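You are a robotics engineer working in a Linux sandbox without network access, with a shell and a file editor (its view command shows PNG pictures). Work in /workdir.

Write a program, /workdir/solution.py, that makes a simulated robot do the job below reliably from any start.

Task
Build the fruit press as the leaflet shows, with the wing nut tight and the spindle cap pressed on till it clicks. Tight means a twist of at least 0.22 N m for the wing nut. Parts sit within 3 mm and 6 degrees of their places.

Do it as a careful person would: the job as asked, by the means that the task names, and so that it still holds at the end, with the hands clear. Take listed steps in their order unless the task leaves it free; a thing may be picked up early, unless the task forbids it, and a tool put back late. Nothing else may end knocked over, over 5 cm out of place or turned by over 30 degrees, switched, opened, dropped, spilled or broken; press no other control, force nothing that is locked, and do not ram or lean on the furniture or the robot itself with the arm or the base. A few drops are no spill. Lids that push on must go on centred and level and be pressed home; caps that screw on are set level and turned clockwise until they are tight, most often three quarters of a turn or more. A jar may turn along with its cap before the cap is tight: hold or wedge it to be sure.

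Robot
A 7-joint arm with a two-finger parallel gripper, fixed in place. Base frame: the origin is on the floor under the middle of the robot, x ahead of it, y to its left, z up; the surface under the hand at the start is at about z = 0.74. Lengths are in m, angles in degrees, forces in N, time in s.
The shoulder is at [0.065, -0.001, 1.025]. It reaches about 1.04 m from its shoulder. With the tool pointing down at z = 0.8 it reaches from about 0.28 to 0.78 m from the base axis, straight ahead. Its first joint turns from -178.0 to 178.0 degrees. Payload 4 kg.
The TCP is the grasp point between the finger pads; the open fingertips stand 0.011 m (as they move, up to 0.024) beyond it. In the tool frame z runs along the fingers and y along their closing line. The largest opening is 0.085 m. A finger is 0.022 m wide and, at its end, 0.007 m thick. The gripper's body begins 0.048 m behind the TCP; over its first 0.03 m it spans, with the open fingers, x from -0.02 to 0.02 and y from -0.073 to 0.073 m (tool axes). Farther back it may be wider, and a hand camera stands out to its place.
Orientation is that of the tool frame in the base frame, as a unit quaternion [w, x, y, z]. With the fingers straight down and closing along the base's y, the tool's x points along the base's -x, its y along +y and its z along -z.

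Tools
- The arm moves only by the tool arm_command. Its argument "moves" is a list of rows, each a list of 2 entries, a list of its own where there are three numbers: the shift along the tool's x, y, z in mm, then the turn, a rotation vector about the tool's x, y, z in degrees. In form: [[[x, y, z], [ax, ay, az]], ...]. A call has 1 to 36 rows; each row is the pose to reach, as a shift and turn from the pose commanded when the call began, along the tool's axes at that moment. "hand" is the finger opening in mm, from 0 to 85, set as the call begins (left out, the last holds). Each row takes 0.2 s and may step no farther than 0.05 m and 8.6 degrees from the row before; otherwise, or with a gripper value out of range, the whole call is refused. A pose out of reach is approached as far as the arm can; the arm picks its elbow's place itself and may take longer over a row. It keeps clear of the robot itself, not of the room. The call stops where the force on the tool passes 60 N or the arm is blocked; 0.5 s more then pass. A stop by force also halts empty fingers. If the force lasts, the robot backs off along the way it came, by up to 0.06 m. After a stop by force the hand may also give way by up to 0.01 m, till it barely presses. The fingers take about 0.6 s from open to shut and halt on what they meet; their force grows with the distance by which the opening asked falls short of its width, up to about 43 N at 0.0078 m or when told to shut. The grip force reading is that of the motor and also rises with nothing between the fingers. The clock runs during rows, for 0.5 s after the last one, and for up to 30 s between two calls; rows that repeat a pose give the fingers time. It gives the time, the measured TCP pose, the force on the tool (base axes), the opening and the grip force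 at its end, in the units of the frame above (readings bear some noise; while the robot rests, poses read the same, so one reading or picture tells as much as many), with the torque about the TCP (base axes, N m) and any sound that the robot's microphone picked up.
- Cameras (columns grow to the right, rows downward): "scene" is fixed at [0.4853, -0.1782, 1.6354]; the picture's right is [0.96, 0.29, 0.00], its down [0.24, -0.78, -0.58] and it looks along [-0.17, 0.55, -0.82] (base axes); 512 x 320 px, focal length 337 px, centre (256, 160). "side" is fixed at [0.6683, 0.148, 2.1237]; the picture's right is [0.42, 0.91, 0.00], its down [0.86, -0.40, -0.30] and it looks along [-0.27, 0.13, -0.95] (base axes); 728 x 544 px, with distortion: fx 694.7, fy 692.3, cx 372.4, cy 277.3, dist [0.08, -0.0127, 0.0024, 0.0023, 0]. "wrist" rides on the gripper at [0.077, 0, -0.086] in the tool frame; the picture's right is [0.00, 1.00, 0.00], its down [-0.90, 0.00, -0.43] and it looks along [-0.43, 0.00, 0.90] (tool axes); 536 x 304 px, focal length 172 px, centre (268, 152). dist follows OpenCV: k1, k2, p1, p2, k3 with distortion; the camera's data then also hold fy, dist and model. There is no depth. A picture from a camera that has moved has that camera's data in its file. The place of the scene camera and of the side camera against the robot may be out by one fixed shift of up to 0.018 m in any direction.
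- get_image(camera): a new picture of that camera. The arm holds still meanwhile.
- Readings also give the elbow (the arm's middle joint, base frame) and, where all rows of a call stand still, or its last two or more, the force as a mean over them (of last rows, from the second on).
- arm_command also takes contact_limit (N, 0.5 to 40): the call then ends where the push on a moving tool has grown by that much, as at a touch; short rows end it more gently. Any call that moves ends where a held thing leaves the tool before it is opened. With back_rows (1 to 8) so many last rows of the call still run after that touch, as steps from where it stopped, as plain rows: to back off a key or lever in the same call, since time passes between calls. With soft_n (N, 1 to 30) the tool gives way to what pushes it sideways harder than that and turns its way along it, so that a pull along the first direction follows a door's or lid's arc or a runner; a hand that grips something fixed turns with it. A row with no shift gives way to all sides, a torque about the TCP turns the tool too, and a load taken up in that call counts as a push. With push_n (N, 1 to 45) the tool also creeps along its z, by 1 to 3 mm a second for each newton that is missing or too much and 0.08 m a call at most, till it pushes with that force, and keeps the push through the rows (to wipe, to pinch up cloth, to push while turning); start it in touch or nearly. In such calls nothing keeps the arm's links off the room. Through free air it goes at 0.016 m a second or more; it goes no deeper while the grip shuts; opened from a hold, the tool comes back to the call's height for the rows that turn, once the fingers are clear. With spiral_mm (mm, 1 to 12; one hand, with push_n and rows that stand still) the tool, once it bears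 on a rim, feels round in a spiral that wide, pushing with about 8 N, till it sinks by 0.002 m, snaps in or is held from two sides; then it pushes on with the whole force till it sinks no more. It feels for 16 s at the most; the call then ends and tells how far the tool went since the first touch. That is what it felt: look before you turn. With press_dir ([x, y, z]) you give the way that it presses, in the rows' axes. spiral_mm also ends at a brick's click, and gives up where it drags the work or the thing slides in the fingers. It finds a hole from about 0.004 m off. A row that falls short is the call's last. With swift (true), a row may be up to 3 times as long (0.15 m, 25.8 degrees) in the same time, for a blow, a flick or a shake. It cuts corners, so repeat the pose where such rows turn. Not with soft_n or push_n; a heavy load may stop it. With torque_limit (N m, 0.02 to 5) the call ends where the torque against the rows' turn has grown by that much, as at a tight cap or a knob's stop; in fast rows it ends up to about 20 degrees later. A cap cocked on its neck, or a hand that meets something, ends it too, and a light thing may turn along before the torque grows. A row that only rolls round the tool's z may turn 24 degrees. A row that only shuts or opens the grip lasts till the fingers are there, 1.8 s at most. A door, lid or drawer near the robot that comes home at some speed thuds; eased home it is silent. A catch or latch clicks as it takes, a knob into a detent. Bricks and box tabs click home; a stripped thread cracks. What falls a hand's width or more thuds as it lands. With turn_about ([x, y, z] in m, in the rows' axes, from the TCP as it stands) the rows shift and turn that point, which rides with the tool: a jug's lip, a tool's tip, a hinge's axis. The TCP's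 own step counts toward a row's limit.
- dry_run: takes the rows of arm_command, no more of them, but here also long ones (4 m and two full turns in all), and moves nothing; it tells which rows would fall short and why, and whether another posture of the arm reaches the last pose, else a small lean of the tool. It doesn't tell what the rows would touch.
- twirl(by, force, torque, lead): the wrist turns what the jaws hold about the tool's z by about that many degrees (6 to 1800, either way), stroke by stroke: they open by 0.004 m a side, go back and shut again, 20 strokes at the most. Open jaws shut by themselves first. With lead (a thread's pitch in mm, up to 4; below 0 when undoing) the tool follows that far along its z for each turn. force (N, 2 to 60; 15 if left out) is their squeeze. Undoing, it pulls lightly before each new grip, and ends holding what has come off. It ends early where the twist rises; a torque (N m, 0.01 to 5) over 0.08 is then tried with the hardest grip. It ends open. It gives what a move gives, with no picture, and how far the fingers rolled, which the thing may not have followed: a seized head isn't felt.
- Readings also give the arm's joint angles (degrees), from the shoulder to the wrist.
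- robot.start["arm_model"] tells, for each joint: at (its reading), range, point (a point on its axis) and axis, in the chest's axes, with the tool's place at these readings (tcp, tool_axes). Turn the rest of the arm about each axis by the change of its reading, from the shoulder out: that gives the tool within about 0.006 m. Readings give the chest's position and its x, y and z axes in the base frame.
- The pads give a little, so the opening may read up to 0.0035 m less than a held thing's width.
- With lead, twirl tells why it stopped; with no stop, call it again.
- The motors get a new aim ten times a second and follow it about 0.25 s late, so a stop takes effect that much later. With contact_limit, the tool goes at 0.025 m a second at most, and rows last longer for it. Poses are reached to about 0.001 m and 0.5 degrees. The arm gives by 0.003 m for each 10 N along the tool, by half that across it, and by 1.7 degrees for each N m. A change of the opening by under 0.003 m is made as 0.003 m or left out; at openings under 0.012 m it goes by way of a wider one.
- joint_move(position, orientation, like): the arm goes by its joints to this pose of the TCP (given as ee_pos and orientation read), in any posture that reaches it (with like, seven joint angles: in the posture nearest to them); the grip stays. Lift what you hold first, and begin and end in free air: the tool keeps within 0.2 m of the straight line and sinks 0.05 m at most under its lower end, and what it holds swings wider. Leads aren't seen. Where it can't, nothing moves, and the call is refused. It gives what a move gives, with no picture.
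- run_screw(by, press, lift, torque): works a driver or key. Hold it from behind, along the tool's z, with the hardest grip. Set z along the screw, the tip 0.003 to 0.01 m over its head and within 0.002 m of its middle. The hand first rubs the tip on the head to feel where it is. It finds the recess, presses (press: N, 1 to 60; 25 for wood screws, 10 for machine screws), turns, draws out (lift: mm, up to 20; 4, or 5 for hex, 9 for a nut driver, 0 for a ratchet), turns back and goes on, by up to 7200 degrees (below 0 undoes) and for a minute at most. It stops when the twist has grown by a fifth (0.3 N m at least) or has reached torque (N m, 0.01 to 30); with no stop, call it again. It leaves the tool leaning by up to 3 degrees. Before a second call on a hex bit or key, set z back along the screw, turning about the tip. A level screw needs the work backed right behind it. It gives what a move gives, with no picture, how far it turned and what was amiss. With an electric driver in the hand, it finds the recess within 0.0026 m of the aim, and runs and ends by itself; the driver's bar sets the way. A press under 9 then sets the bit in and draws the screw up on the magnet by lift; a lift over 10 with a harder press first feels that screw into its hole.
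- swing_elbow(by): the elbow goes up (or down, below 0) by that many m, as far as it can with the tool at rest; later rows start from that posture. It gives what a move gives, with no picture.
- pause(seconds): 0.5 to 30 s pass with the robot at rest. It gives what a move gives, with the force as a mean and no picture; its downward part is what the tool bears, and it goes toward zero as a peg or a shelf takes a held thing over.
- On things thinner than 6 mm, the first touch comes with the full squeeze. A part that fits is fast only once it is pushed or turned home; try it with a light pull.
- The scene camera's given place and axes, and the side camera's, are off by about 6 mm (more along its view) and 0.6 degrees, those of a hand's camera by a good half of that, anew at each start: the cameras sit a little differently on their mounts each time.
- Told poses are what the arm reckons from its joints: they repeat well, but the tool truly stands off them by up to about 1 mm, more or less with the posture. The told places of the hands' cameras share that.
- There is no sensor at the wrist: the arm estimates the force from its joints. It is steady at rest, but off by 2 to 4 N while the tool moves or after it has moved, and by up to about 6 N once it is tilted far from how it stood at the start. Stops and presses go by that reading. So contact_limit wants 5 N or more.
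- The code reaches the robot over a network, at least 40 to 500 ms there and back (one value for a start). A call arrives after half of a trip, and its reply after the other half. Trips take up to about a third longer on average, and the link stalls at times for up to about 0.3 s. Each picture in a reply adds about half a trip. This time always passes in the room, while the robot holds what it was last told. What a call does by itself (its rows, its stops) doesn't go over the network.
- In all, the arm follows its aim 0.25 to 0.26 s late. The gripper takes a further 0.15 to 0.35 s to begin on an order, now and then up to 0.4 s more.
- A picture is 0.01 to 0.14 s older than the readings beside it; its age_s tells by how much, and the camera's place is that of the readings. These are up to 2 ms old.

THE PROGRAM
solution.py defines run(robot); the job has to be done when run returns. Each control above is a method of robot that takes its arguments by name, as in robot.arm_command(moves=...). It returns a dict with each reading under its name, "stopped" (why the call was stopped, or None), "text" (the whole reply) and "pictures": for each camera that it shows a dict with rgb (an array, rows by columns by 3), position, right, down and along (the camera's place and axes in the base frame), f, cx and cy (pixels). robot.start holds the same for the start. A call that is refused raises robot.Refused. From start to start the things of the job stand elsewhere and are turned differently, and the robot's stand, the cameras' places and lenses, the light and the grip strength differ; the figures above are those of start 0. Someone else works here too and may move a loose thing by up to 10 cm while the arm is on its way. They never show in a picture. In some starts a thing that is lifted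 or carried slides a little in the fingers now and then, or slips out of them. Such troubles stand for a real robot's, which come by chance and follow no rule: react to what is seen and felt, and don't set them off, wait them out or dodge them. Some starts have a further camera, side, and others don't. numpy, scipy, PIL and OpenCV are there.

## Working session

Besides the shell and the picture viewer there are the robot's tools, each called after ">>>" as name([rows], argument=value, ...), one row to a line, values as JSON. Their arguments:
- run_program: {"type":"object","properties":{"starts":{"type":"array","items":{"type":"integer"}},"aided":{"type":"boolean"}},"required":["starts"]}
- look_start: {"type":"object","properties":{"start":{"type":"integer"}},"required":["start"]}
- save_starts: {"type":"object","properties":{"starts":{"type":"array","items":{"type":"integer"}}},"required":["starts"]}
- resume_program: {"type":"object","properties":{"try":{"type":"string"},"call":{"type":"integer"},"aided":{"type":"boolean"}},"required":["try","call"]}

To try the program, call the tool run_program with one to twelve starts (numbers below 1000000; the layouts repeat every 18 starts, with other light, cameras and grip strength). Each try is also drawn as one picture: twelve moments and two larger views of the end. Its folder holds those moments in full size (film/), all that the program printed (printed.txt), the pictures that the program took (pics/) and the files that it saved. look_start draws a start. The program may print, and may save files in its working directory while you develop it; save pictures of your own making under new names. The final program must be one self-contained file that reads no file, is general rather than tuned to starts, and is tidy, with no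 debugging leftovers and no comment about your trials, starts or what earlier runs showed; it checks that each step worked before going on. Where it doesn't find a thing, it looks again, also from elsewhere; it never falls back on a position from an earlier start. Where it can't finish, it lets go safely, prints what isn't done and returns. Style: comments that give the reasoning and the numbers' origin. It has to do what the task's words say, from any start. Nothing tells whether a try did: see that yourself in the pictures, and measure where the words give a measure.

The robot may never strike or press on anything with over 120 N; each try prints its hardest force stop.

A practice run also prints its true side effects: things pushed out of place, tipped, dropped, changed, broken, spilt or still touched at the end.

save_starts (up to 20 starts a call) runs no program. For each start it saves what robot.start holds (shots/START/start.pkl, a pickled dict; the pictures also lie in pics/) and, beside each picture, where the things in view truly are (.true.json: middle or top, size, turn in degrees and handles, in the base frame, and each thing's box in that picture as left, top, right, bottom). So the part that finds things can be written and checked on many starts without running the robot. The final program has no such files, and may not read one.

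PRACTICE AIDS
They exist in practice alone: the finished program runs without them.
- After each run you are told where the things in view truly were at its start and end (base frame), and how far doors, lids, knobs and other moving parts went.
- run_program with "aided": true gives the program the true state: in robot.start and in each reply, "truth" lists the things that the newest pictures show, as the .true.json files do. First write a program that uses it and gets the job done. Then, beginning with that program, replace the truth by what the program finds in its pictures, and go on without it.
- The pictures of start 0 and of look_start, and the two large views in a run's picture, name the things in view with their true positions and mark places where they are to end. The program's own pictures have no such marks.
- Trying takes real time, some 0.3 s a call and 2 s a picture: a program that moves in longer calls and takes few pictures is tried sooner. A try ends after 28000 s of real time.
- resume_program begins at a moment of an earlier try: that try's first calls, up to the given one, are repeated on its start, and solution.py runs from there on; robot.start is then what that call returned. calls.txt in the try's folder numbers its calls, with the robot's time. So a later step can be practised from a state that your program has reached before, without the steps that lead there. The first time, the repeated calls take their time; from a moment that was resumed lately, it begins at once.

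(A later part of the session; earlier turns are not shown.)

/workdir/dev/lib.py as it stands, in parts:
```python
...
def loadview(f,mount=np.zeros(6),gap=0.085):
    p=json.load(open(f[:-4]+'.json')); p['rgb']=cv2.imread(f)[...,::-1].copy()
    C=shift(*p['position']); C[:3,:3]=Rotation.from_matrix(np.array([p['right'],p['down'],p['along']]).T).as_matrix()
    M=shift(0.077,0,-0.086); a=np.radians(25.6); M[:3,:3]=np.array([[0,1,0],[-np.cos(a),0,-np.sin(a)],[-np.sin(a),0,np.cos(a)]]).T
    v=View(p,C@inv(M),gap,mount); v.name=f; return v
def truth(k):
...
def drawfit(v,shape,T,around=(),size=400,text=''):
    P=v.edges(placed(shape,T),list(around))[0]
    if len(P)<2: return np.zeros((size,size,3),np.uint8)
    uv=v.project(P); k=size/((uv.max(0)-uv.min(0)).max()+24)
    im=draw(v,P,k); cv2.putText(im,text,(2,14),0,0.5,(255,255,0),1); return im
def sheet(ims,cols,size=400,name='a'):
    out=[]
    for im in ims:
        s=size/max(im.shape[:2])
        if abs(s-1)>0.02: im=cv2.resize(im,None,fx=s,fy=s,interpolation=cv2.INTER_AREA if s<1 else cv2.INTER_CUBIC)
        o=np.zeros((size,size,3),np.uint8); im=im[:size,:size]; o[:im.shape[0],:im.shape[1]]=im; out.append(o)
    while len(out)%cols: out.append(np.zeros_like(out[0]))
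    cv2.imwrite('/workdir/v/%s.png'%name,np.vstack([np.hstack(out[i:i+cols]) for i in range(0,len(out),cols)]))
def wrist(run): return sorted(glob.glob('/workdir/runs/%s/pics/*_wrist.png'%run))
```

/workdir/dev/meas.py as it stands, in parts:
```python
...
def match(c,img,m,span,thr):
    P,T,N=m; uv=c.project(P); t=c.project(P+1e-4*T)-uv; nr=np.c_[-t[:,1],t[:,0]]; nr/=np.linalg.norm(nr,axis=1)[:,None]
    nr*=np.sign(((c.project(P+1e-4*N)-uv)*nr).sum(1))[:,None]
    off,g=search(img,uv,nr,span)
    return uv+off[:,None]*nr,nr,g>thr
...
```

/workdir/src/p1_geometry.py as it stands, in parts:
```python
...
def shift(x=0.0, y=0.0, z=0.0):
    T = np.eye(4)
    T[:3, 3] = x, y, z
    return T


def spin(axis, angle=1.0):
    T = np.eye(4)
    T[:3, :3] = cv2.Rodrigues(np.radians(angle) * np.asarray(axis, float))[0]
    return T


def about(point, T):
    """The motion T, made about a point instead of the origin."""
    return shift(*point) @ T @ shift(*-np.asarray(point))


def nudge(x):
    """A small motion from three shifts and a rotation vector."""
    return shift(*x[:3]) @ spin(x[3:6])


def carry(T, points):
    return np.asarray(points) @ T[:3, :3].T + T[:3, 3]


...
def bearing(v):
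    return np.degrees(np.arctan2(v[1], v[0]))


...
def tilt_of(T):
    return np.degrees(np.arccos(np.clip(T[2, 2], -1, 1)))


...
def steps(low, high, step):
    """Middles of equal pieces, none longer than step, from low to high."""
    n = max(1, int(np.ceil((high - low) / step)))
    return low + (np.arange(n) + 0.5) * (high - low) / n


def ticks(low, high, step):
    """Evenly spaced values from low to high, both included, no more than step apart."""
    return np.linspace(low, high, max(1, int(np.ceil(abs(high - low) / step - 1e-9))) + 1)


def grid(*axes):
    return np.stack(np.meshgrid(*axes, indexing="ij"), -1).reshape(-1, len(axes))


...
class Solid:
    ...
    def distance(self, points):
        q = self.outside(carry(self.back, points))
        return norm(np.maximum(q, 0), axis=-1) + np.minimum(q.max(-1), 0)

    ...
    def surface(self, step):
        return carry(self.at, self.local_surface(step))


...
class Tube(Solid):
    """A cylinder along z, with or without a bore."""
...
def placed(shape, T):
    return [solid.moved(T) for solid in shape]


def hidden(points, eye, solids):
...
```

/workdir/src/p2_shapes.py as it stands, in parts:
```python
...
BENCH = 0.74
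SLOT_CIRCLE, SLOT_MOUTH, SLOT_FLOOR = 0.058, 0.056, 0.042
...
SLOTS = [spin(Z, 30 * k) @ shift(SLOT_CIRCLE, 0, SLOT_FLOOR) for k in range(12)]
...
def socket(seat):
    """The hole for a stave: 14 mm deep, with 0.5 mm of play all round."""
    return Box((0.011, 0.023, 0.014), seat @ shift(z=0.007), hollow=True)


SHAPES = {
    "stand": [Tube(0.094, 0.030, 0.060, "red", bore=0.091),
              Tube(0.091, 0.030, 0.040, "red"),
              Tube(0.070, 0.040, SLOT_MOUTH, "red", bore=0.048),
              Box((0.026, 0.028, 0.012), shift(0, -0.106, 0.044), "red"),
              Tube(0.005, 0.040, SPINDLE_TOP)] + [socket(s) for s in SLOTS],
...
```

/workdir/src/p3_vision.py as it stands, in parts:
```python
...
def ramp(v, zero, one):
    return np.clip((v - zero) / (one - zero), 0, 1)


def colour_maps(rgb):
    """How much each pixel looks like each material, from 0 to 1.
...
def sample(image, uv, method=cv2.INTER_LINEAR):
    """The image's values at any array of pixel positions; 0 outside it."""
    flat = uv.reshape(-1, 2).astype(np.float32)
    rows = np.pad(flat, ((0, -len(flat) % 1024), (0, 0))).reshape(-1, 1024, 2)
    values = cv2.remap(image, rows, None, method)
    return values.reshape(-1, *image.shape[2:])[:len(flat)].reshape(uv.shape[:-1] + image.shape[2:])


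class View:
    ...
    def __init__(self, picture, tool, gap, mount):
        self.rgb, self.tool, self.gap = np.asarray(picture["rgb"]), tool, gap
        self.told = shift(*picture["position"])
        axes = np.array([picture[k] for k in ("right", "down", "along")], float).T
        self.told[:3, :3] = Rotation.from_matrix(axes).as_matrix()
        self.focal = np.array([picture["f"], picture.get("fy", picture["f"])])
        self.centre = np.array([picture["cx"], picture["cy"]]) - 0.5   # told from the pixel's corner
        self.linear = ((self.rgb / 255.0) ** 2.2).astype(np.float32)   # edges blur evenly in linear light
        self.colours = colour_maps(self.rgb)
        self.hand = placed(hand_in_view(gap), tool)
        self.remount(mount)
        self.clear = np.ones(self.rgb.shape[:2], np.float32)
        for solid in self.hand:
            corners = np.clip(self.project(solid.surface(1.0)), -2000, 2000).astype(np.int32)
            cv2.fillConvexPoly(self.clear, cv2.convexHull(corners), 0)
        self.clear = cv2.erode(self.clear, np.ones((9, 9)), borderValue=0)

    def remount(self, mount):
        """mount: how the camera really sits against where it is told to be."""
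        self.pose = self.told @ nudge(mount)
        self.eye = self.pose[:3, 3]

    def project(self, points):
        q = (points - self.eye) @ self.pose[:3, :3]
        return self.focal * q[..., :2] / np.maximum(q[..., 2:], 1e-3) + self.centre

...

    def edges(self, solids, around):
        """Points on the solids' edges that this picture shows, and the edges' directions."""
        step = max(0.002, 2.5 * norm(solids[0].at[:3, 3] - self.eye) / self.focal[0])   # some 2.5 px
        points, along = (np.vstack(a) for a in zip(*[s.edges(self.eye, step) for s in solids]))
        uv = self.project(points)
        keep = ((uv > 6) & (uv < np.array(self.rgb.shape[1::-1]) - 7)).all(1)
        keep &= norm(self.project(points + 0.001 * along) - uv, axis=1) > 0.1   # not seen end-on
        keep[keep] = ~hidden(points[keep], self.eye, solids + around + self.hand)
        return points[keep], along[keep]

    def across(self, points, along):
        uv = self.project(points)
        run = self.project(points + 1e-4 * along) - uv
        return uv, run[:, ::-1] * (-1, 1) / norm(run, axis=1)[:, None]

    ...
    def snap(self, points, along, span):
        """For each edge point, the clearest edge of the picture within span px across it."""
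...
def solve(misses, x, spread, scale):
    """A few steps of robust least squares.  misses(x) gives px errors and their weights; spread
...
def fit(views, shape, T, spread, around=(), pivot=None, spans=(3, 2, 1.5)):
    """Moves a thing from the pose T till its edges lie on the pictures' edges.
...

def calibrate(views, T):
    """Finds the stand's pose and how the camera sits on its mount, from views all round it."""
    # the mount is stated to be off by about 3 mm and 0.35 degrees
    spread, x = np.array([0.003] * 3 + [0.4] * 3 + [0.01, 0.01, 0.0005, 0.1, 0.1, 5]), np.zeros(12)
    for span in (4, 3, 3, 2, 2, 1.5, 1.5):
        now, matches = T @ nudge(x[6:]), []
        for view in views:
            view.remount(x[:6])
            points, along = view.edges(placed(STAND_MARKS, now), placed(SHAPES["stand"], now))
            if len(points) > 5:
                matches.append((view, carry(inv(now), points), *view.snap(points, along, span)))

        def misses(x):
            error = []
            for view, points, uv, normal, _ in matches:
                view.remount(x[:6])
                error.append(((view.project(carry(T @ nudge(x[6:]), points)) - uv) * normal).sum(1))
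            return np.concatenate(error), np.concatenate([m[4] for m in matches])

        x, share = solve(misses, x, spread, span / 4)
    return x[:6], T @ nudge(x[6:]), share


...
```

View /workdir/v/a.png

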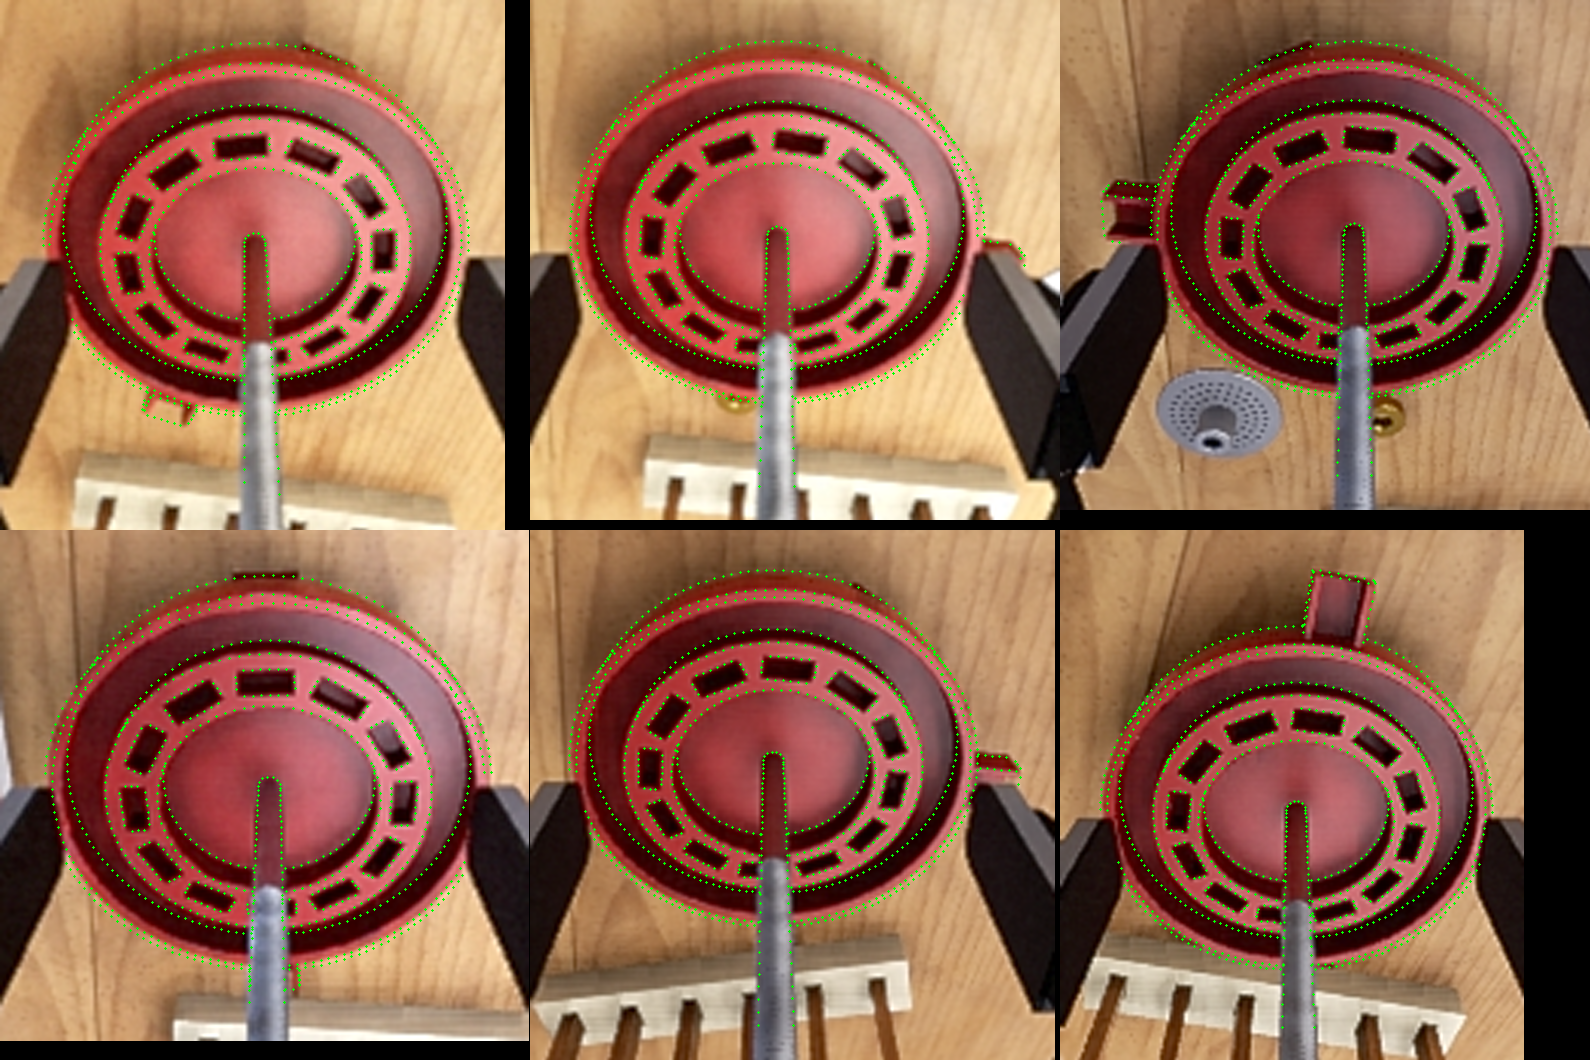

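```bash
cd /workdir/src; python3 - <<'EOF'
s=open('p3_vision.py').read()
s=s[:s.index("def calibrate(")]
s+='''def align(views, shape, T, offsets, around=()):
    """Of the motions in offsets (made about the thing's origin, along the base axes), the one
    that lays the most edge points on edges.  It brings a thing close enough for fit()."""
    origin, score = T[:3, 3], np.zeros(len(offsets))
    for view in views:
        points, along = view.edges(placed(shape, T), list(around))
        if len(points) > 5:
            points, along = (a[::1 + len(a) // 150] for a in (points, along))
            normal = view.across(points, along)[1]
            tried = (points - origin) @ offsets[:, :3, :3].transpose(0, 2, 1) + origin + offsets[:, None, :3, 3]
            slopes = sample(view.slopes(), view.project(tried))
            energy = (slopes * np.c_[normal[:, 0] ** 2, 2 * normal.prod(1), normal[:, 1] ** 2]).sum(-1)
            strength = np.sqrt(np.maximum(energy, 0))
            score += (strength / (strength + 0.12)).sum(1)
    return about(origin, offsets[score.argmax()]) @ T


def nearby(reach, step, turn=0.0, turn_step=3.0):
    """Motions on the bench: every shift up to reach with every turn up to turn."""
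    xy = grid(*[ticks(-reach, reach, step)] * 2)
    out = []
    for angle in ticks(-turn, turn, turn_step) if turn else [0]:
        out.append(np.tile(spin(Z, angle), (len(xy), 1, 1)))
        out[-1][:, :2, 3] = xy
    return np.vstack(out)


ON_BENCH = (0.004, 0.004, 0, 0, 0, 4)   # the freedom of a thing that stands on the bench
STAND_MARKS = [socket(s) for s in SLOTS] + [Tube(r, 0.04, SLOT_MOUTH, hollow=True) for r in (0.048, 0.070)]


def calibrate(views, T):
    """Finds how the camera sits on its mount, and the stand's pose, from views all round it."""
    stand = SHAPES["stand"]
    # At first every view places the stand for itself, as they disagree by the mount's error.
    poses = [align([v], STAND_MARKS, T, nearby(0.012, 0.0015, 6), placed(stand, T)) for v in views]
    poses = [fit([v], STAND_MARKS, P, (0.004,) * 3 + (0, 0, 4), placed(stand, P))[0] for v, P in zip(views, poses)]
    # The mount is stated to be off by some 3 mm and 0.35 degrees.
    spread, x = np.array([0.003] * 3 + [0.4] * 3 + [0.01, 0.01, 0.0003, 0.05, 0.05, 5]), np.zeros(12)
    for span, scale in ((2, 5), (2, 1), (2, 0.5), (1.5, 0.4)):
        matches = []
        for view, pose in zip(views, poses):
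            points, along = view.edges(placed(STAND_MARKS, pose), placed(stand, pose))
            if len(points) > 5:
                matches.append((view, carry(inv(pose), points), *view.snap(points, along, span)))

        def misses(x):
            error = []
            for view, points, uv, normal, _ in matches:
                view.remount(x[:6])
                error.append(((view.project(carry(T @ nudge(x[6:]), points)) - uv) * normal).sum(1))
            return np.concatenate(error), np.concatenate([m[4] for m in matches])

        x, share = solve(misses, x, spread, scale)
        poses = [T @ nudge(x[6:])] * len(views)
    return x[:6], poses[0], share


def colour_probes(shape, lie):
    """Points on a thing that should show its colour, and points beside it that should not.
    lie is how it rests on the bench."""
    solids = [s for s in placed(shape, lie) if s.colour]
    size = max(s.bound for s in solids)
    inside = np.vstack([s.surface(max(0.003, size / 12)) for s in solids])
    inside = inside[~hidden(inside, 10 * Z, solids)]
    inside = inside[np.linspace(0, len(inside) - 1, min(len(inside), 70)).astype(int)]
    level, step = np.median(inside[:, 2]), max(0.003, size / 14)
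    beside = grid(*[ticks(-2 * size - 0.01, 2 * size + 0.01, step)] * 2, [level])
    depth = np.min([s.distance(beside + dz * Z) for s in solids for dz in ticks(-level, 0.01, 0.005)], 0)
    beside = beside[(depth > 0.005) & (depth < 0.007 + step)]
    return solids[0].colour, inside, beside[np.linspace(0, len(beside) - 1, min(len(beside), 50)).astype(int)]


def colour_score(views, probes, places, angle=0.0):
    """How well a thing at each of the places, turned by angle, explains the pictures' colours."""
    colour, inside, beside = probes
    total, weights = np.zeros(len(places)), np.zeros(len(places))
    for view in views:
        maps = view.probe_map(colour)
        on, off = (sample(maps, view.project(carry(spin(Z, angle), p) + places[:, None])).mean(1)
                   for p in (inside, beside))
        sight = view.eye - places
        # oblique views count less: there things hide each other
        weight = ramp(on[:, 2], 0.5, 0.9) * (sight[:, 2] / norm(sight, axis=1)) ** 4
        on, off = on / (on[:, 2:] + 1e-6), off / (off[:, 2:] + 1e-6)
        total += weight * (on[:, 0] * (0.6 + 0.4 * off[:, 1]) - off[:, 0])
        weights += weight
    return total / (weights + 0.03)


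def spot(views, name, places, lie=shift(), turns=(0,), count=3):
    """The likeliest poses of a thing among the places on the bench, by colour: (score, pose)."""
    colour, inside, beside = probes = colour_probes(SHAPES[name], lie)
    # a few probes at every place first, all of them only where those look promising
    rough = np.max([colour_score(views, (colour, inside[::6], beside[::6]), places, a) for a in turns[::3]], 0)
    places = places[np.argsort(-rough)[:1200]]
    scores = np.array([colour_score(views, probes, places, a) for a in turns])
    angles, scores, found = np.array(turns)[scores.argmax(0)], scores.max(0), []
    for _ in range(count):
        best = scores.argmax()
        if scores[best] > 0.05:
            found.append((scores[best], shift(*places[best]) @ spin(Z, angles[best]) @ lie))
            scores[norm(places - places[best], axis=1) < 0.01 + norm(inside[:, :2], axis=1).max()] = 0
    return found


'''
s=s.replace('''    def edges(self, solids, around):''','''    def probe_map(self, colour):
        """Per pixel: likeness to the colour, likeness to the bench, and not being the hand."""
        if colour not in self.kept:
            self.kept[colour] = np.dstack([self.colours[colour], self.colours["bench"], self.clear]) * self.clear[..., None]
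        return self.kept[colour]

    def slopes(self):
        """Per pixel, the products xx, xy and yy of the colours' relative slopes."""
        if "slopes" not in self.kept:
            log = np.log(cv2.GaussianBlur(self.linear, (0, 0), 0.8) + 0.01)
            dy, dx = np.gradient(log, axis=(0, 1))
            self.kept["slopes"] = np.dstack([(a * b).mean(2) for a, b in ((dx, dx), (dx, dy), (dy, dy))])
        return self.kept["slopes"]

    def edges(self, solids, around):''')
s=s.replace("self.colours = colour_maps(self.rgb)","self.colours, self.kept = colour_maps(self.rgb), {}")
open('p3_vision.py','w').write(s)
s=open('p2_shapes.py').read()
s=s.replace('''Tube(0.094, 0.030, 0.060, "red", bore=0.091),
              Tube(0.091, 0.030, 0.040, "red"),''','''Tube(0.092, 0.030, 0.060, "red", bore=0.0885),
              Tube(0.0885, 0.030, 0.040, "red"),''').replace("Box((0.026, 0.028, 0.012), shift(0, -0.106, 0.044)","Box((0.024, 0.028, 0.012), shift(0, -0.106, 0.044)")
open('p2_shapes.py','w').write(s)
EOF
cat > /workdir/dev/t2.py <<'EOF'
from lib import *
G=grid(ticks(-0.3,1.0,0.004),ticks(-0.3,1.1,0.004),[BENCH]); r=norm(G[:,:2],axis=1); a=bearing(G.T); G=G[(r>0.3)&(r<1.0)&(a>-15)&(a<115)]
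print(len(G))
TURNS={'stand':np.arange(0,360,10),'rack':np.arange(0,180,3),'block':np.arange(0,180,10),'nut':np.arange(0,180,10)}
ims=[]
for k in (1,2,4,5,7,11):
    vs=[loadview(f) for f in wrist('015_start%d'%k)[1:]]; tr=truth(k)
    t=time.time(); m,T,sh=calibrate([vs[i] for i in (1,2,3,5,6,7,8)],tr['stand'][0]@shift(0.004,-0.004)@spin(Z,3)); print(k,np.round(m*[1e3,1e3,1e3,1,1,1],2),round(sh,2),round(time.time()-t,1))
    vs=vs[:5]
    for v in vs: v.remount(m)
    for n in SHAPES:
        if n=='stave': continue
        t=time.time(); fs=spot(vs,n,G,turns=TURNS.get(n,(0,)))
        print('  ',n.ljust(7),round(time.time()-t,1),[(round(float(s),2),np.round(P[:2,3],3).tolist(),round(bearing(P[:,0])))for s,P in fs], (np.round(1e3*(fs[0][1][:2,3]-tr[n][0][:2,3])),round(bearing(tr[n][0][:,0]))) if n in tr and fs else '')
EOF
cd /workdir/dev; python3 t2.py
```

```text
63343
1 [-3.6  -1.95 -2.4   0.03 -0.1   0.3 ] 0.98 0.3
   stand   5.8 [(0.53, [0.376, 0.508], 90), (0.27, [0.08, 0.768], 160), (0.13, [-0.048, 0.712], 90)] (array([-1.,  4.]), -147)
   rack    9.7 [(0.66, [0.572, 0.344], 45), (0.57, [0.164, 0.632], 45), (0.29, [0.456, 0.224], 48)] 
   disc    0.4 [(0.91, [0.388, 0.212], 0), (0.37, [0.1, 0.564], 0), (0.35, [0.512, 0.272], 0)] (array([1., 1.]), 68)
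   hoop    0.4 [(0.6, [0.052, 0.776], 0), (0.1, [-0.068, 0.812], 0), (0.1, [0.28, 0.596], 0)] (array([1., 0.]), 52)
   plate   0.4 [(0.25, [0.644, 0.16], 0), (0.18, [0.624, -0.096], 0), (0.16, [-0.18, 0.856], 0)] (array([4., 8.]), -100)
   block   3.0 [(0.42, [0.56, 0.464], 50), (0.28, [0.656, 0.444], 40), (0.26, [0.66, -0.156], 110)] (array([-2.,  4.]), 67)
   collar  0.4 [(0.5, [0.016, 0.628], 0), (0.38, [0.748, 0.264], 0), (0.29, [0.088, 0.532], 0)] (array([ 2., -3.]), 130)
   nut     3.0 [(0.45, [0.508, 0.116], 120), (0.37, [0.624, -0.128], 110), (0.34, [-0.192, 0.844], 10)] 
   cap     0.5 [(0.81, [0.012, 0.632], 0), (0.76, [0.744, 0.256], 0), (0.18, [0.608, 0.704], 0)] 
2 [ 1.31 -2.07  1.6  -0.55  0.01  0.21] 0.98 0.3
   stand   6.1 [(0.49, [0.448, 0.528], 180), (0.23, [0.076, 0.756], 170), (0.12, [0.7, 0.532], 10)] (array([4., 1.]), -46)
   rack    10.4 [(0.63, [0.64, 0.312], 45), (0.61, [0.228, 0.64], 45), (0.31, [0.768, 0.608], 27)] 
   disc    0.5 [(0.89, [0.26, 0.428], 0), (0.38, [0.568, 0.244], 0), (0.34, [0.168, 0.572], 0)] (array([ 1., -1.]), 148)
   hoop    0.5 [(0.59, [0.084, 0.732], 0), (0.11, [0.348, 0.608], 0), (0.1, [-0.04, 0.764], 0)] (array([4., 0.]), 110)
   plate   0.5 [(0.28, [0.636, -0.06], 0), (0.23, [0.676, 0.164], 0), (0.19, [0.496, 0.364], 0)] (array([ -34., -213.]), -28)
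   block   3.1 [(0.51, [0.596, 0.456], 170), (0.31, [0.748, 0.4], 40), (0.24, [0.816, -0.104], 140)] (array([-2.,  0.]), -15)
   collar  0.4 [(0.33, [0.584, 0.376], 0), (0.31, [0.592, 0.236], 0), (0.29, [0.336, 0.64], 0)] (array([ 245., -261.]), 16)
   nut     3.1 [(0.6, [0.496, 0.368], 90), (0.31, [0.688, 0.18], 40), (0.27, [-0.16, 0.872], 70)] 
   cap     0.4 [(0.81, [0.58, 0.368], 0), (0.51, [0.336, 0.636], 0), (0.2, [0.58, 0.772], 0)] 
4 [-1.93  1.23  1.35  0.3  -0.03 -0.26] 0.99 0.4
   stand   6.4 [(0.55, [0.468, 0.456], 120), (0.24, [0.148, 0.752], -100), (0.13, [0.656, 0.56], -150)] (array([2., 1.]), 131)
   rack    10.6 [(0.71, [0.528, 0.264], 48), (0.66, [0.152, 0.58], 45), (0.32, [0.744, 0.512], 42)] 
   disc    0.4 [(0.83, [0.392, 0.652], 0), (0.4, [0.212, 0.656], 0), (0.38, [0.596, 0.332], 0)] (array([-2.,  4.]), -62)
   hoop    0.5 [(0.61, [0.136, 0.784], 0), (0.11, [0.02, 0.788], 0), (0.11, [0.716, 0.56], 0)] (array([ 1., -1.]), -34)
   plate   0.4 [(0.32, [0.74, 0.288], 0), (0.25, [0.708, 0.28], 0), (0.23, [0.284, 0.372], 0)] (array([19.,  3.]), -121)
   block   3.1 [(0.49, [0.58, 0.14], 160), (0.23, [0.82, 0.516], 40), (0.22, [0.876, 0.436], 30)] (array([0., 0.]), -24)
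   collar  0.4 [(0.51, [0.32, 0.56], 0), (0.34, [0.344, 0.316], 0), (0.27, [0.176, 0.624], 0)] (array([1., 1.]), 9)
   nut     3.1 [(0.54, [0.268, 0.364], 40), (0.52, [0.764, 0.288], 20), (0.33, [0.628, -0.128], 110)] 
   cap     0.4 [(0.81, [0.344, 0.308], 0), (0.57, [0.32, 0.56], 0), (0.23, [0.636, 0.684], 0)] 
5 [ 2.58  4.63 -3.98  0.21  0.22 -0.01] 0.98 0.3
   stand   6.4 [(0.53, [0.5, 0.524], -130), (0.26, [0.212, 0.82], -90), (0.16, [0.732, 0.472], 60)] (array([2., 0.]), -129)
   rack    10.0 [(0.66, [0.632, 0.308], 51), (0.65, [0.288, 0.612], 45), (0.38, [0.852, 0.488], 36)] 
   disc    0.4 [(0.74, [0.344, 0.408], 0), (0.35, [0.56, 0.232], 0), (0.34, [0.204, 0.544], 0)] (array([ 1., -1.]), -19)
   hoop    0.4 [(0.59, [0.248, 0.84], 0), (0.09, [0.412, 0.652], 0), (0.09, [0.132, 0.876], 0)] (array([1., 0.]), -118)
   plate   0.4 [(0.27, [0.648, -0.076], 0), (0.22, [0.516, 0.32], 0), (0.21, [0.788, 0.272], 0)] (array([-159., -355.]), -156)
   block   3.0 [(0.5, [0.66, 0.124], 70), (0.3, [0.384, 0.692], 50), (0.28, [0.72, 0.396], 60)] (array([ 2., -2.]), -110)
   collar  0.4 [(0.49, [0.104, 0.544], 0), (0.34, [0.588, 0.228], 0), (0.29, [0.348, 0.26], 0)] (array([-1., -1.]), -8)
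   nut     3.0 [(0.49, [0.52, 0.316], 90), (0.49, [0.872, 0.28], 20), (0.4, [0.828, 0.28], 10)] 
   cap     0.4 [(0.56, [0.348, 0.268], 0), (0.32, [0.104, 0.548], 0), (0.24, [0.732, 0.636], 0)] 
7 [-2.37 -3.93  1.28  0.01  0.22 -0.18] 0.99 0.3
   stand   6.1 [(0.47, [0.44, 0.484], 10), (0.26, [0.124, 0.74], -90), (0.2, [0.668, 0.52], 30)] (array([3., 1.]), -44)
   rack    10.2 [(0.68, [0.576, 0.312], 57), (0.6, [0.284, 0.648], 63), (0.37, [0.22, 0.516], 66)] 
   disc    0.4 [(0.9, [0.192, 0.412], 0), (0.45, [0.24, 0.564], 0), (0.38, [0.528, 0.252], 0)] (array([-2., -2.]), -41)
   hoop    0.4 [(0.61, [0.108, 0.764], 0), (0.11, [0.652, 0.536], 0), (0.1, [0.332, 0.564], 0)] (array([4., 0.]), -158)
   plate   0.4 [(0.37, [0.656, 0.12], 0), (0.22, [0.624, -0.104], 0), (0.18, [0.392, 0.236], 0)] (array([4., 5.]), 3)
   block   2.9 [(0.62, [0.732, 0.312], 170), (0.29, [0.364, 0.768], 60), (0.27, [0.66, 0.408], 70)] (array([1., 3.]), 172)
   collar  0.4 [(0.76, [0.308, 0.34], 0), (0.36, [0.256, 0.3], 0), (0.32, [0.264, 0.564], 0)] (array([-2., -1.]), 88)
   nut     2.9 [(0.61, [0.368, 0.236], 140), (0.42, [0.664, 0.128], 50), (0.33, [0.628, -0.132], 110)] 
   cap     0.4 [(0.74, [0.256, 0.296], 0), (0.47, [0.312, 0.344], 0), (0.24, [0.648, 0.676], 0)] 
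11 [-0.2   2.77 -3.12  0.64 -0.12 -0.22] 0.98 0.3
   stand   6.2 [(0.59, [0.348, 0.608], 50), (0.22, [-0.004, 0.712], -90), (0.15, [-0.14, 0.724], 60)] (array([ 1., -0.]), 55)
   rack    10.4 [(0.67, [0.532, 0.324], 48), (0.51, [0.188, 0.696], 54), (0.28, [0.428, 0.204], 51)] 
   disc    0.5 [(0.89, [0.204, 0.448], 0), (0.39, [0.26, 0.768], 0), (0.38, [0.14, 0.62], 0)] (array([2., 1.]), -38)
   hoop    0.4 [(0.6, [-0.044, 0.732], 0), (0.12, [0.564, 0.676], 0), (0.1, [-0.156, 0.768], 0)] (array([-3.,  1.]), -126)
   plate   0.4 [(0.3, [0.484, 0.184], 0), (0.28, [0.748, 0.248], 0), (0.22, [0.996, 0.084], 0)] (array([-246.,  -65.]), -144)
   block   3.0 [(0.64, [0.432, 0.368], 130), (0.34, [0.26, 0.82], 60), (0.23, [0.756, -0.08], 170)] (array([1., 1.]), -50)
   collar  0.4 [(0.75, [0.08, 0.476], 0), (0.34, [0.352, 0.36], 0), (0.29, [0.124, 0.64], 0)] (array([ 0., -1.]), -149)
   nut     2.9 [(0.62, [0.48, 0.168], 40), (0.53, [0.776, 0.244], 170), (0.3, [-0.196, 0.904], 120)] 
   cap     0.4 [(0.9, [0.348, 0.364], 0), (0.36, [0.08, 0.48], 0), (0.14, [0.452, 0.792], 0)] 
```

```bash
cd /workdir/src; python3 - <<'EOF'
s=open('p3_vision.py').read()
s=s[:s.index("def colour_probes(")]
s=s.replace('''STAND_MARKS = [socket(s) for s in SLOTS] + [Tube(r, 0.04, SLOT_MOUTH, hollow=True) for r in (0.048, 0.070)]
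''','''STAND_MARKS = [socket(s) for s in SLOTS] + [Tube(r, 0.04, SLOT_MOUTH, hollow=True) for r in (0.048, 0.070)]
SPINDLE_END = Tube(0.005, 0.19, SPINDLE_TOP)
''')
s=s.replace('''    for span, scale in ((2, 5), (2, 1), (2, 0.5), (1.5, 0.4)):
        matches = []
        for view, pose in zip(views, poses):
            points, along = view.edges(placed(STAND_MARKS, pose), placed(stand, pose))
''','''    for stage, (span, scale) in enumerate(((2, 5), (2, 1), (3, 1), (3, 0.7), (2, 0.5), (1.5, 0.4))):
        # The spindle's end is much nearer than the slots, which tells a shift from a turn.
        marks, matches = STAND_MARKS + [SPINDLE_END] * (stage > 1), []
        for view, pose in zip(views, poses):
            points, along = view.edges(placed(marks, pose), placed(stand, pose))
''')
s+='''def spot(views, name, places, lie, count):
    """The likeliest poses of a thing among places on the bench, by its colour alone.
    lie is how it rests there."""
    solids = [s for s in placed(SHAPES[name], lie) if s.colour]
    colour, size = solids[0].colour, max(s.bound + norm(s.at[:2, 3]) for s in solids)
    inside = np.vstack([s.surface(max(0.003, size / 12)) for s in solids])
    inside = inside[~hidden(inside, 10 * Z, solids)]
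    level, step = np.median(inside[:, 2]), max(0.003, size / 14)
    beside = grid(*[ticks(-size - 0.02, size + 0.02, step)] * 2, [level])
    depth = np.min([s.distance(beside + dz * Z) for s in solids for dz in ticks(-level, 0.01, 0.005)], 0)
    beside = beside[(depth > 0.005) & (depth < 0.007 + step)]
    inside, beside = (p[np.random.default_rng(0).permutation(len(p))[:60]] for p in (inside, beside))

    def score(places, angle, n):
        total, weights = np.zeros(len(places)), np.zeros(len(places))
        for view in views:
            on, off = (sample(view.probe_map(colour), view.project(carry(spin(Z, angle), p[:n]) + places[:, None])).mean(1)
                       for p in (inside, beside))
            sight = view.eye - places
            weight = ramp(on[:, 2], 0.5, 0.9) * (sight[:, 2] / norm(sight, axis=1)) ** 4   # steep views hide least
            on, off = on / (on[:, 2:] + 1e-6), off / (off[:, 2:] + 1e-6)
            total += weight * (on[:, 0] * (0.6 + 0.4 * off[:, 1]) - 0.7 * off[:, 0])
            weights += weight
        return total / (weights + 0.03)

    # A few probes at every place first, then all of them where those look promising.
    is_round = all(isinstance(s, Tube) and s.at[2, 2] ** 2 > 0.99 for s in solids) or name == "stand"
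    turns = np.array([0.0]) if is_round else steps(0, 360 if tilt_of(lie) > 1 else 180, np.degrees(0.007 / size))
    if not is_round:
        core = np.max([sample(cv2.blur(v.colours[colour], (5, 5)), v.project(places + level * Z)) for v in views], 0)
        places = places[core > 0.15]
    if not len(places):
        return []
    rough = np.max([score(places, a, 12) for a in turns[::3]], 0)
    places = places[np.argsort(-rough)[:1000]]
    scores = np.array([score(places, a, 60) for a in turns])
    angles, scores, found = turns[scores.argmax(0)], scores.max(0), []
    while len(found) < count and scores.max() > 0.1:
        best = scores.argmax()
        found.append(shift(*places[best]) @ spin(Z, angles[best]) @ lie)
        scores[norm(places - places[best], axis=1) < 0.01 + 0.6 * norm(inside[:, :2], axis=1).max()] = 0
    return found


def likeness(views, shape, T, around=()):
    """How well a thing's outline holds its colour in and leaves it out beside, up to 1."""
    solids = placed(shape, T)
    coloured, plain = [s for s in solids if s.colour], [s for s in solids if not s.colour and not s.hollow]
    skin, tally = np.vstack([s.surface(0.01) for s in coloured]), np.zeros((2, 3))
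    for view in views:
        uv = view.project(skin)
        low, high = np.maximum(uv.min(0) - 8, 0), np.minimum(uv.max(0) + 8, view.rgb.shape[1::-1])
        if (high - low < 10).any():
            continue
        axes = [np.arange(a, b, 1 + (high - low).max() // 90) for a, b in zip(low, high)]
        uv, size = grid(*axes), [len(a) for a in axes]
        rays = view.rays(uv)
        ends = view.eye + rays / norm(rays, axis=1)[:, None] * (norm(skin - view.eye, axis=1).max() + 0.001)
        mask = hidden(ends, view.eye, coloured).reshape(size).astype(np.uint8)
        inside = cv2.erode(mask, np.ones((2, 2))).ravel() > 0
        beside = (cv2.dilate(mask, np.ones((9, 9))) > cv2.dilate(mask, np.ones((3, 3)))).ravel()
        middles = view.eye + rays / norm(rays, axis=1)[:, None] * norm(skin - view.eye, axis=1).mean()
        values = sample(view.probe_map(coloured[0].colour), uv)
        values[hidden(middles, view.eye, list(around) + plain[:name_is_stand(shape)])] = 0
        tally += values[inside].sum(0), values[beside].sum(0)
    (on, _, seen), (off, bench, near) = tally
    return on / (seen + 10) * (0.7 + 0.3 * bench / (near + 10)) - off / (near + 10)


def name_is_stand(shape):
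    return int(shape is SHAPES["stand"])


def settle(views, name, T, around=(), reach=0.006):
    """Refines the rough pose of a thing on the bench.  Gives the pose and a score: the mean of
    how well its edges and its colours match."""
    shape = SHAPES[name]
    turn = 15 if name == "stand" else 6 if name == "rack" else 12 if name in ("block", "nut") or tilt_of(T) > 1 else 0
    T = align(views, shape, T, nearby(reach, reach / 4, turn, turn / 5 if turn else 1), around)
    T, share = fit(views, shape, T, ON_BENCH[:5] + (4 * bool(turn),), around)
    if name == "stand":   # its slots repeat; the spout tells which way round it is
        spout = [shape[3]]
        T = max((T @ spin(Z, 30 * k) for k in range(12)),
                key=lambda P: likeness(views, spout, P, placed(shape[:3], P) + list(around)))
    return T, (share + likeness(views, shape, T, around)) / 2


'''
open('p3_vision.py','w').write(s)
EOF
cat > /workdir/dev/t2.py <<'EOF'
from lib import *
G=grid(ticks(-0.3,1.0,0.004),ticks(-0.3,1.1,0.004),[BENCH]); r=norm(G[:,:2],axis=1); a=bearing(G.T); G=G[(r>0.3)&(r<1.0)&(a>-15)&(a<115)]
ims=[]
for k in map(int,sys.argv[1:]):
    vs=[loadview(f) for f in wrist('015_start%d'%k)[1:]]; tr=truth(k)
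    t=time.time(); m,T,sh=calibrate([vs[i] for i in (1,2,3,5,6,7,8)],tr['stand'][0]@shift(0.004,-0.004)@spin(Z,3)); print(k,np.round(m*[1e3,1e3,1e3,1,1,1],2),round(sh,2),round(time.time()-t,1))
    vs=vs[:5]
    for v in vs: v.remount(m)
    around=[]
    for n in ('stand','hoop','rack','disc','plate','block','nut','cap','collar'):
        t=time.time(); fs=spot(vs,n,G,shift(),4); t1=time.time()-t
        fs=sorted([settle(vs,n,P,around) for P in fs],key=lambda f:-f[1])
        print('  ',n.ljust(7),round(t1,1),round(time.time()-t,1),[(round(float(s),2),np.round(P[:2,3],3).tolist(),round(bearing(P[:,0])))for P,s in fs[:3]], (np.round(1e3*(fs[0][0][:2,3]-tr[n][0][:2,3]),1).tolist(),round(bearing(tr[n][0][:,0]))) if n in tr and fs else '')
        for P,s in fs[:1+(n=='rack')]:
            if n not in('cap',): around+=[x for x in placed(SHAPES[n],P) if not x.hollow]
            if n=='rack': around+=[x for p in POCKETS for x in placed(SHAPES['stave'],P@p)]
            if n!='stand': v=min(vs,key=lambda v:norm(v.project(P[:3,3])-[268,90])); ims.append(drawfit(v,SHAPES[n],P,size=200,text=n))
sheet(ims,9,200)
EOF
cd /workdir/dev; python3 t2.py 1 2 4 5 7 11
```

```text
1 [-3.23 -1.56 -2.47  0.09 -0.17  0.28] 0.95 0.4
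   stand   0.5 1.0 [(0.76, [0.377, 0.504], -146), (0.22, [0.062, 0.778], -4), (0.21, [0.319, 0.554], 105)] ([-0.3, -0.4], -147)
   hoop    0.5 0.6 [(0.78, [0.05, 0.777], 0), (0.14, [0.123, 0.866], 0), (0.09, [0.363, 0.641], 0)] ([-1.1, 0.9], 52)
   rack    3.2 3.5 [(0.51, [0.163, 0.629], 46), (0.49, [0.573, 0.339], 45), (0.34, [0.512, 0.277], 45)] 
   disc    0.4 0.7 [(0.9, [0.387, 0.211], 0), (0.26, [0.39, 0.245], 0), (0.23, [0.523, 0.303], 0)] ([0.2, -0.3], 68)
   plate   0.5 0.6 [(0.65, [0.64, 0.152], 0), (0.29, [0.622, -0.106], 0), (0.19, [0.513, 0.119], 0)] ([-0.2, -0.0], -100)
   block   1.4 1.6 [(0.66, [0.562, 0.46], 67), (0.29, [0.814, -0.088], 18), (0.27, [0.587, 0.425], 52)] ([-0.0, 0.1], 67)
   nut     1.4 1.6 [(0.57, [0.506, 0.115], 122), (0.25, [0.627, -0.125], 101), (0.22, [-0.188, 0.837], 158)] 
   cap     0.5 0.6 [(0.75, [0.746, 0.257], 0), (0.5, [0.012, 0.629], 0), (0.29, [0.61, 0.708], 0)] 
   collar  0.5 0.6 [(0.7, [0.015, 0.631], 0), (0.39, [0.746, 0.262], 0), (0.36, [0.087, 0.54], 0)] ([1.1, 0.2], 130)
2 [ 1.52 -1.78  1.49 -0.51 -0.03  0.19] 0.95 0.4
   stand   0.5 0.9 [(0.8, [0.444, 0.527], -46), (0.17, [0.386, 0.578], 135), (0.16, [0.076, 0.756], -7)] ([-0.2, 0.0], -46)
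   hoop    0.4 0.6 [(0.76, [0.079, 0.731], 0), (0.16, [0.14, 0.831], 0), (0.13, [0.486, 0.621], 0)] ([-1.0, -0.8], 110)
   rack    3.5 3.7 [(0.57, [0.636, 0.314], 44), (0.51, [0.232, 0.637], 45), (0.34, [0.573, 0.253], 44)] 
   disc    0.5 0.7 [(0.86, [0.259, 0.429], 0), (0.26, [0.762, 0.605], 0), (0.21, [0.564, 0.241], 0)] ([-0.1, -0.1], 148)
   plate   0.5 0.7 [(0.65, [0.67, 0.153], 0), (0.28, [0.652, -0.16], 0), (0.27, [0.632, -0.069], 0)] ([-0.5, 0.1], -28)
   block   1.5 1.7 [(0.81, [0.597, 0.456], 166), (0.32, [0.714, 0.389], 32), (0.3, [0.81, -0.104], 19)] ([-1.0, 0.2], -15)
   nut     1.3 1.4 [(0.64, [0.496, 0.367], 86), (0.19, [-0.162, 0.878], 175), (0.19, [-0.185, 0.862], 148)] 
   cap     0.5 0.6 [(0.76, [0.579, 0.37], 0), (0.5, [0.333, 0.635], 0), (0.26, [0.587, 0.774], 0)] 
   collar  0.5 0.6 [(0.59, [0.339, 0.636], 0), (0.44, [0.543, 0.233], 0), (0.36, [0.576, 0.376], 0)] ([-0.4, -0.9], 16)
4 [-1.11  1.15  1.37  0.29 -0.18 -0.32] 0.97 0.4
   stand   0.5 1.0 [(0.78, [0.466, 0.455], 132), (0.26, [0.142, 0.79], 60), (0.21, [0.401, 0.512], 106)] ([-0.1, -0.3], 131)
   hoop    0.5 0.7 [(0.77, [0.135, 0.786], 0), (0.18, [0.528, 0.481], 0), (0.18, [0.196, 0.891], 0)] ([-0.1, 0.7], -34)
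   rack    3.6 3.9 [(0.59, [0.153, 0.578], 44), (0.54, [0.53, 0.263], 47), (0.35, [0.598, 0.336], 47)] 
   disc    0.5 0.7 [(0.85, [0.394, 0.648], 0), (0.33, [0.597, 0.348], 0), (0.26, [0.167, 0.602], 0)] ([-0.1, -0.2], -62)
   plate   0.5 0.6 [(0.83, [0.721, 0.285], 0), (0.63, [0.727, 0.284], 0), (0.34, [0.627, -0.128], 0)] ([0.2, -0.4], -121)
   block   1.4 1.6 [(0.78, [0.58, 0.14], 156), (0.3, [0.81, 0.52], 44), (0.27, [0.814, -0.1], 1)] ([0.1, -0.2], -24)
   nut     1.5 1.6 [(0.62, [0.268, 0.363], 46), (0.34, [0.762, 0.287], 176), (0.18, [0.742, 0.285], 7)] 
   cap     0.5 0.6 [(0.81, [0.344, 0.31], 0), (0.43, [0.318, 0.555], 0), (0.43, [0.316, 0.555], 0)] 
   collar  0.5 0.6 [(0.81, [0.319, 0.559], 0), (0.42, [0.209, 0.656], 0), (0.39, [0.342, 0.316], 0)] ([-0.1, -0.4], 9)
5 [ 2.01  4.63 -3.85  0.22  0.32  0.02] 0.95 0.4
   stand   0.5 1.0 [(0.79, [0.499, 0.524], -129), (0.21, [0.437, 0.576], 96), (0.21, [0.217, 0.835], -6)] ([0.7, -0.2], -129)
   hoop    0.5 0.6 [(0.77, [0.248, 0.841], 0), (0.15, [0.316, 0.927], 0), (0.13, [0.157, 0.816], 0)] ([0.9, 0.7], -118)
   rack    4.4 4.7 [(0.61, [0.282, 0.614], 45), (0.59, [0.628, 0.311], 50), (0.4, [0.568, 0.779], 59)] 
   disc    0.5 0.7 [(0.84, [0.343, 0.408], 0), (0.31, [0.21, 0.537], 0), (0.26, [0.239, 0.574], 0)] ([0.4, -0.6], -19)
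   plate   0.5 0.6 [(0.83, [0.808, 0.278], 0), (0.61, [0.8, 0.277], 0), (0.32, [0.647, -0.085], 0)] ([0.8, -1.5], -156)
   block   1.1 1.3 [(0.8, [0.659, 0.125], 70), (0.41, [0.7, 0.395], 36), (0.34, [0.846, -0.129], 16)] ([0.6, -1.5], -110)
   nut     1.7 1.9 [(0.59, [0.519, 0.316], 93), (0.37, [0.655, -0.112], 76), (-0.0, [0.822, 0.274], -6)] 
   cap     0.5 0.6 [(0.72, [0.346, 0.266], 0), (0.41, [0.735, 0.637], 0), (0.34, [0.658, 0.633], 0)] 
   collar  0.5 0.6 [(0.73, [0.106, 0.545], 0), (0.38, [0.593, 0.227], 0), (0.38, [0.343, 0.272], 0)] ([0.7, 0.4], -8)
7 [-1.92 -3.67  1.17  0.05  0.14 -0.21] 0.96 0.4
   stand   0.5 0.9 [(0.75, [0.437, 0.483], -44), (0.26, [0.094, 0.779], 48), (0.19, [0.378, 0.53], 156)] ([0.1, -0.7], -44)
   hoop    0.5 0.6 [(0.81, [0.104, 0.764], 0), (0.37, [0.483, 0.5], 0), (0.21, [0.158, 0.866], 0)] ([-0.2, 0.0], -158)
   rack    3.3 3.6 [(0.59, [0.573, 0.314], 56), (0.57, [0.278, 0.644], 62), (0.4, [0.523, 0.24], 56)] 
   disc    0.5 0.7 [(0.9, [0.194, 0.413], 0), (0.36, [0.543, 0.251], 0), (0.3, [0.226, 0.407], 0)] ([-0.0, -0.7], -41)
   plate   0.5 0.6 [(0.77, [0.652, 0.115], 0), (0.35, [0.624, -0.111], 0), (0.21, [0.632, -0.134], 0)] ([0.4, -0.5], 3)
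   block   1.4 1.6 [(0.84, [0.73, 0.308], 173), (0.29, [0.814, -0.093], 17), (0.15, [0.369, 0.896], 73)] ([-0.7, -0.6], 172)
   nut     1.3 1.5 [(0.64, [0.366, 0.234], 142), (0.3, [0.735, -0.163], 3), (0.21, [-0.187, 0.836], 162)] 
   cap     0.5 0.6 [(0.72, [0.255, 0.296], 0), (0.41, [0.307, 0.345], 0), (0.36, [0.309, 0.345], 0)] 
   collar  0.5 0.6 [(0.84, [0.31, 0.34], 0), (0.4, [0.258, 0.301], 0), (0.35, [0.216, 0.542], 0)] ([0.3, -0.6], 88)
11 [-0.92  1.3  -2.9   0.39  0.01 -0.17] 0.95 0.4
   stand   0.5 0.8 [(0.75, [0.347, 0.608], 56), (0.26, [-0.038, 0.75], 53), (0.15, [0.278, 0.664], 101)] ([-0.8, -0.1], 55)
   hoop    0.5 0.6 [(0.8, [-0.043, 0.731], 0), (0.22, [0.028, 0.827], 0), (0.16, [0.343, 0.678], 0)] ([-1.8, 0.0], -126)
   rack    3.5 3.8 [(0.59, [0.534, 0.321], 48), (0.57, [0.189, 0.697], 52), (0.37, [0.475, 0.256], 48)] 
   disc    0.5 0.7 [(0.89, [0.202, 0.447], 0), (0.3, [0.203, 0.482], 0), (0.3, [0.522, 0.305], 0)] ([0.1, 0.3], -38)
   plate   0.5 0.6 [(0.85, [0.729, 0.25], 0), (0.53, [0.737, 0.25], 0), (0.33, [0.487, 0.186], 0)] ([-0.5, 0.8], -144)
   block   1.5 1.6 [(0.8, [0.43, 0.367], 131), (0.29, [0.263, 0.816], 71), (0.13, [0.767, 0.563], 35)] ([-0.7, 0.2], -50)
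   nut     1.5 1.6 [(0.64, [0.478, 0.166], 44), (0.28, [-0.203, 0.906], 174), (0.0, [0.77, 0.244], 162)] 
   cap     0.4 0.6 [(0.8, [0.349, 0.365], 0), (0.56, [0.349, 0.37], 0), (0.35, [0.08, 0.482], 0)] 
   collar  0.5 0.6 [(0.87, [0.079, 0.478], 0), (0.41, [0.35, 0.37], 0), (0.38, [0.606, 0.596], 0)] ([-0.5, 0.7], -149)
```

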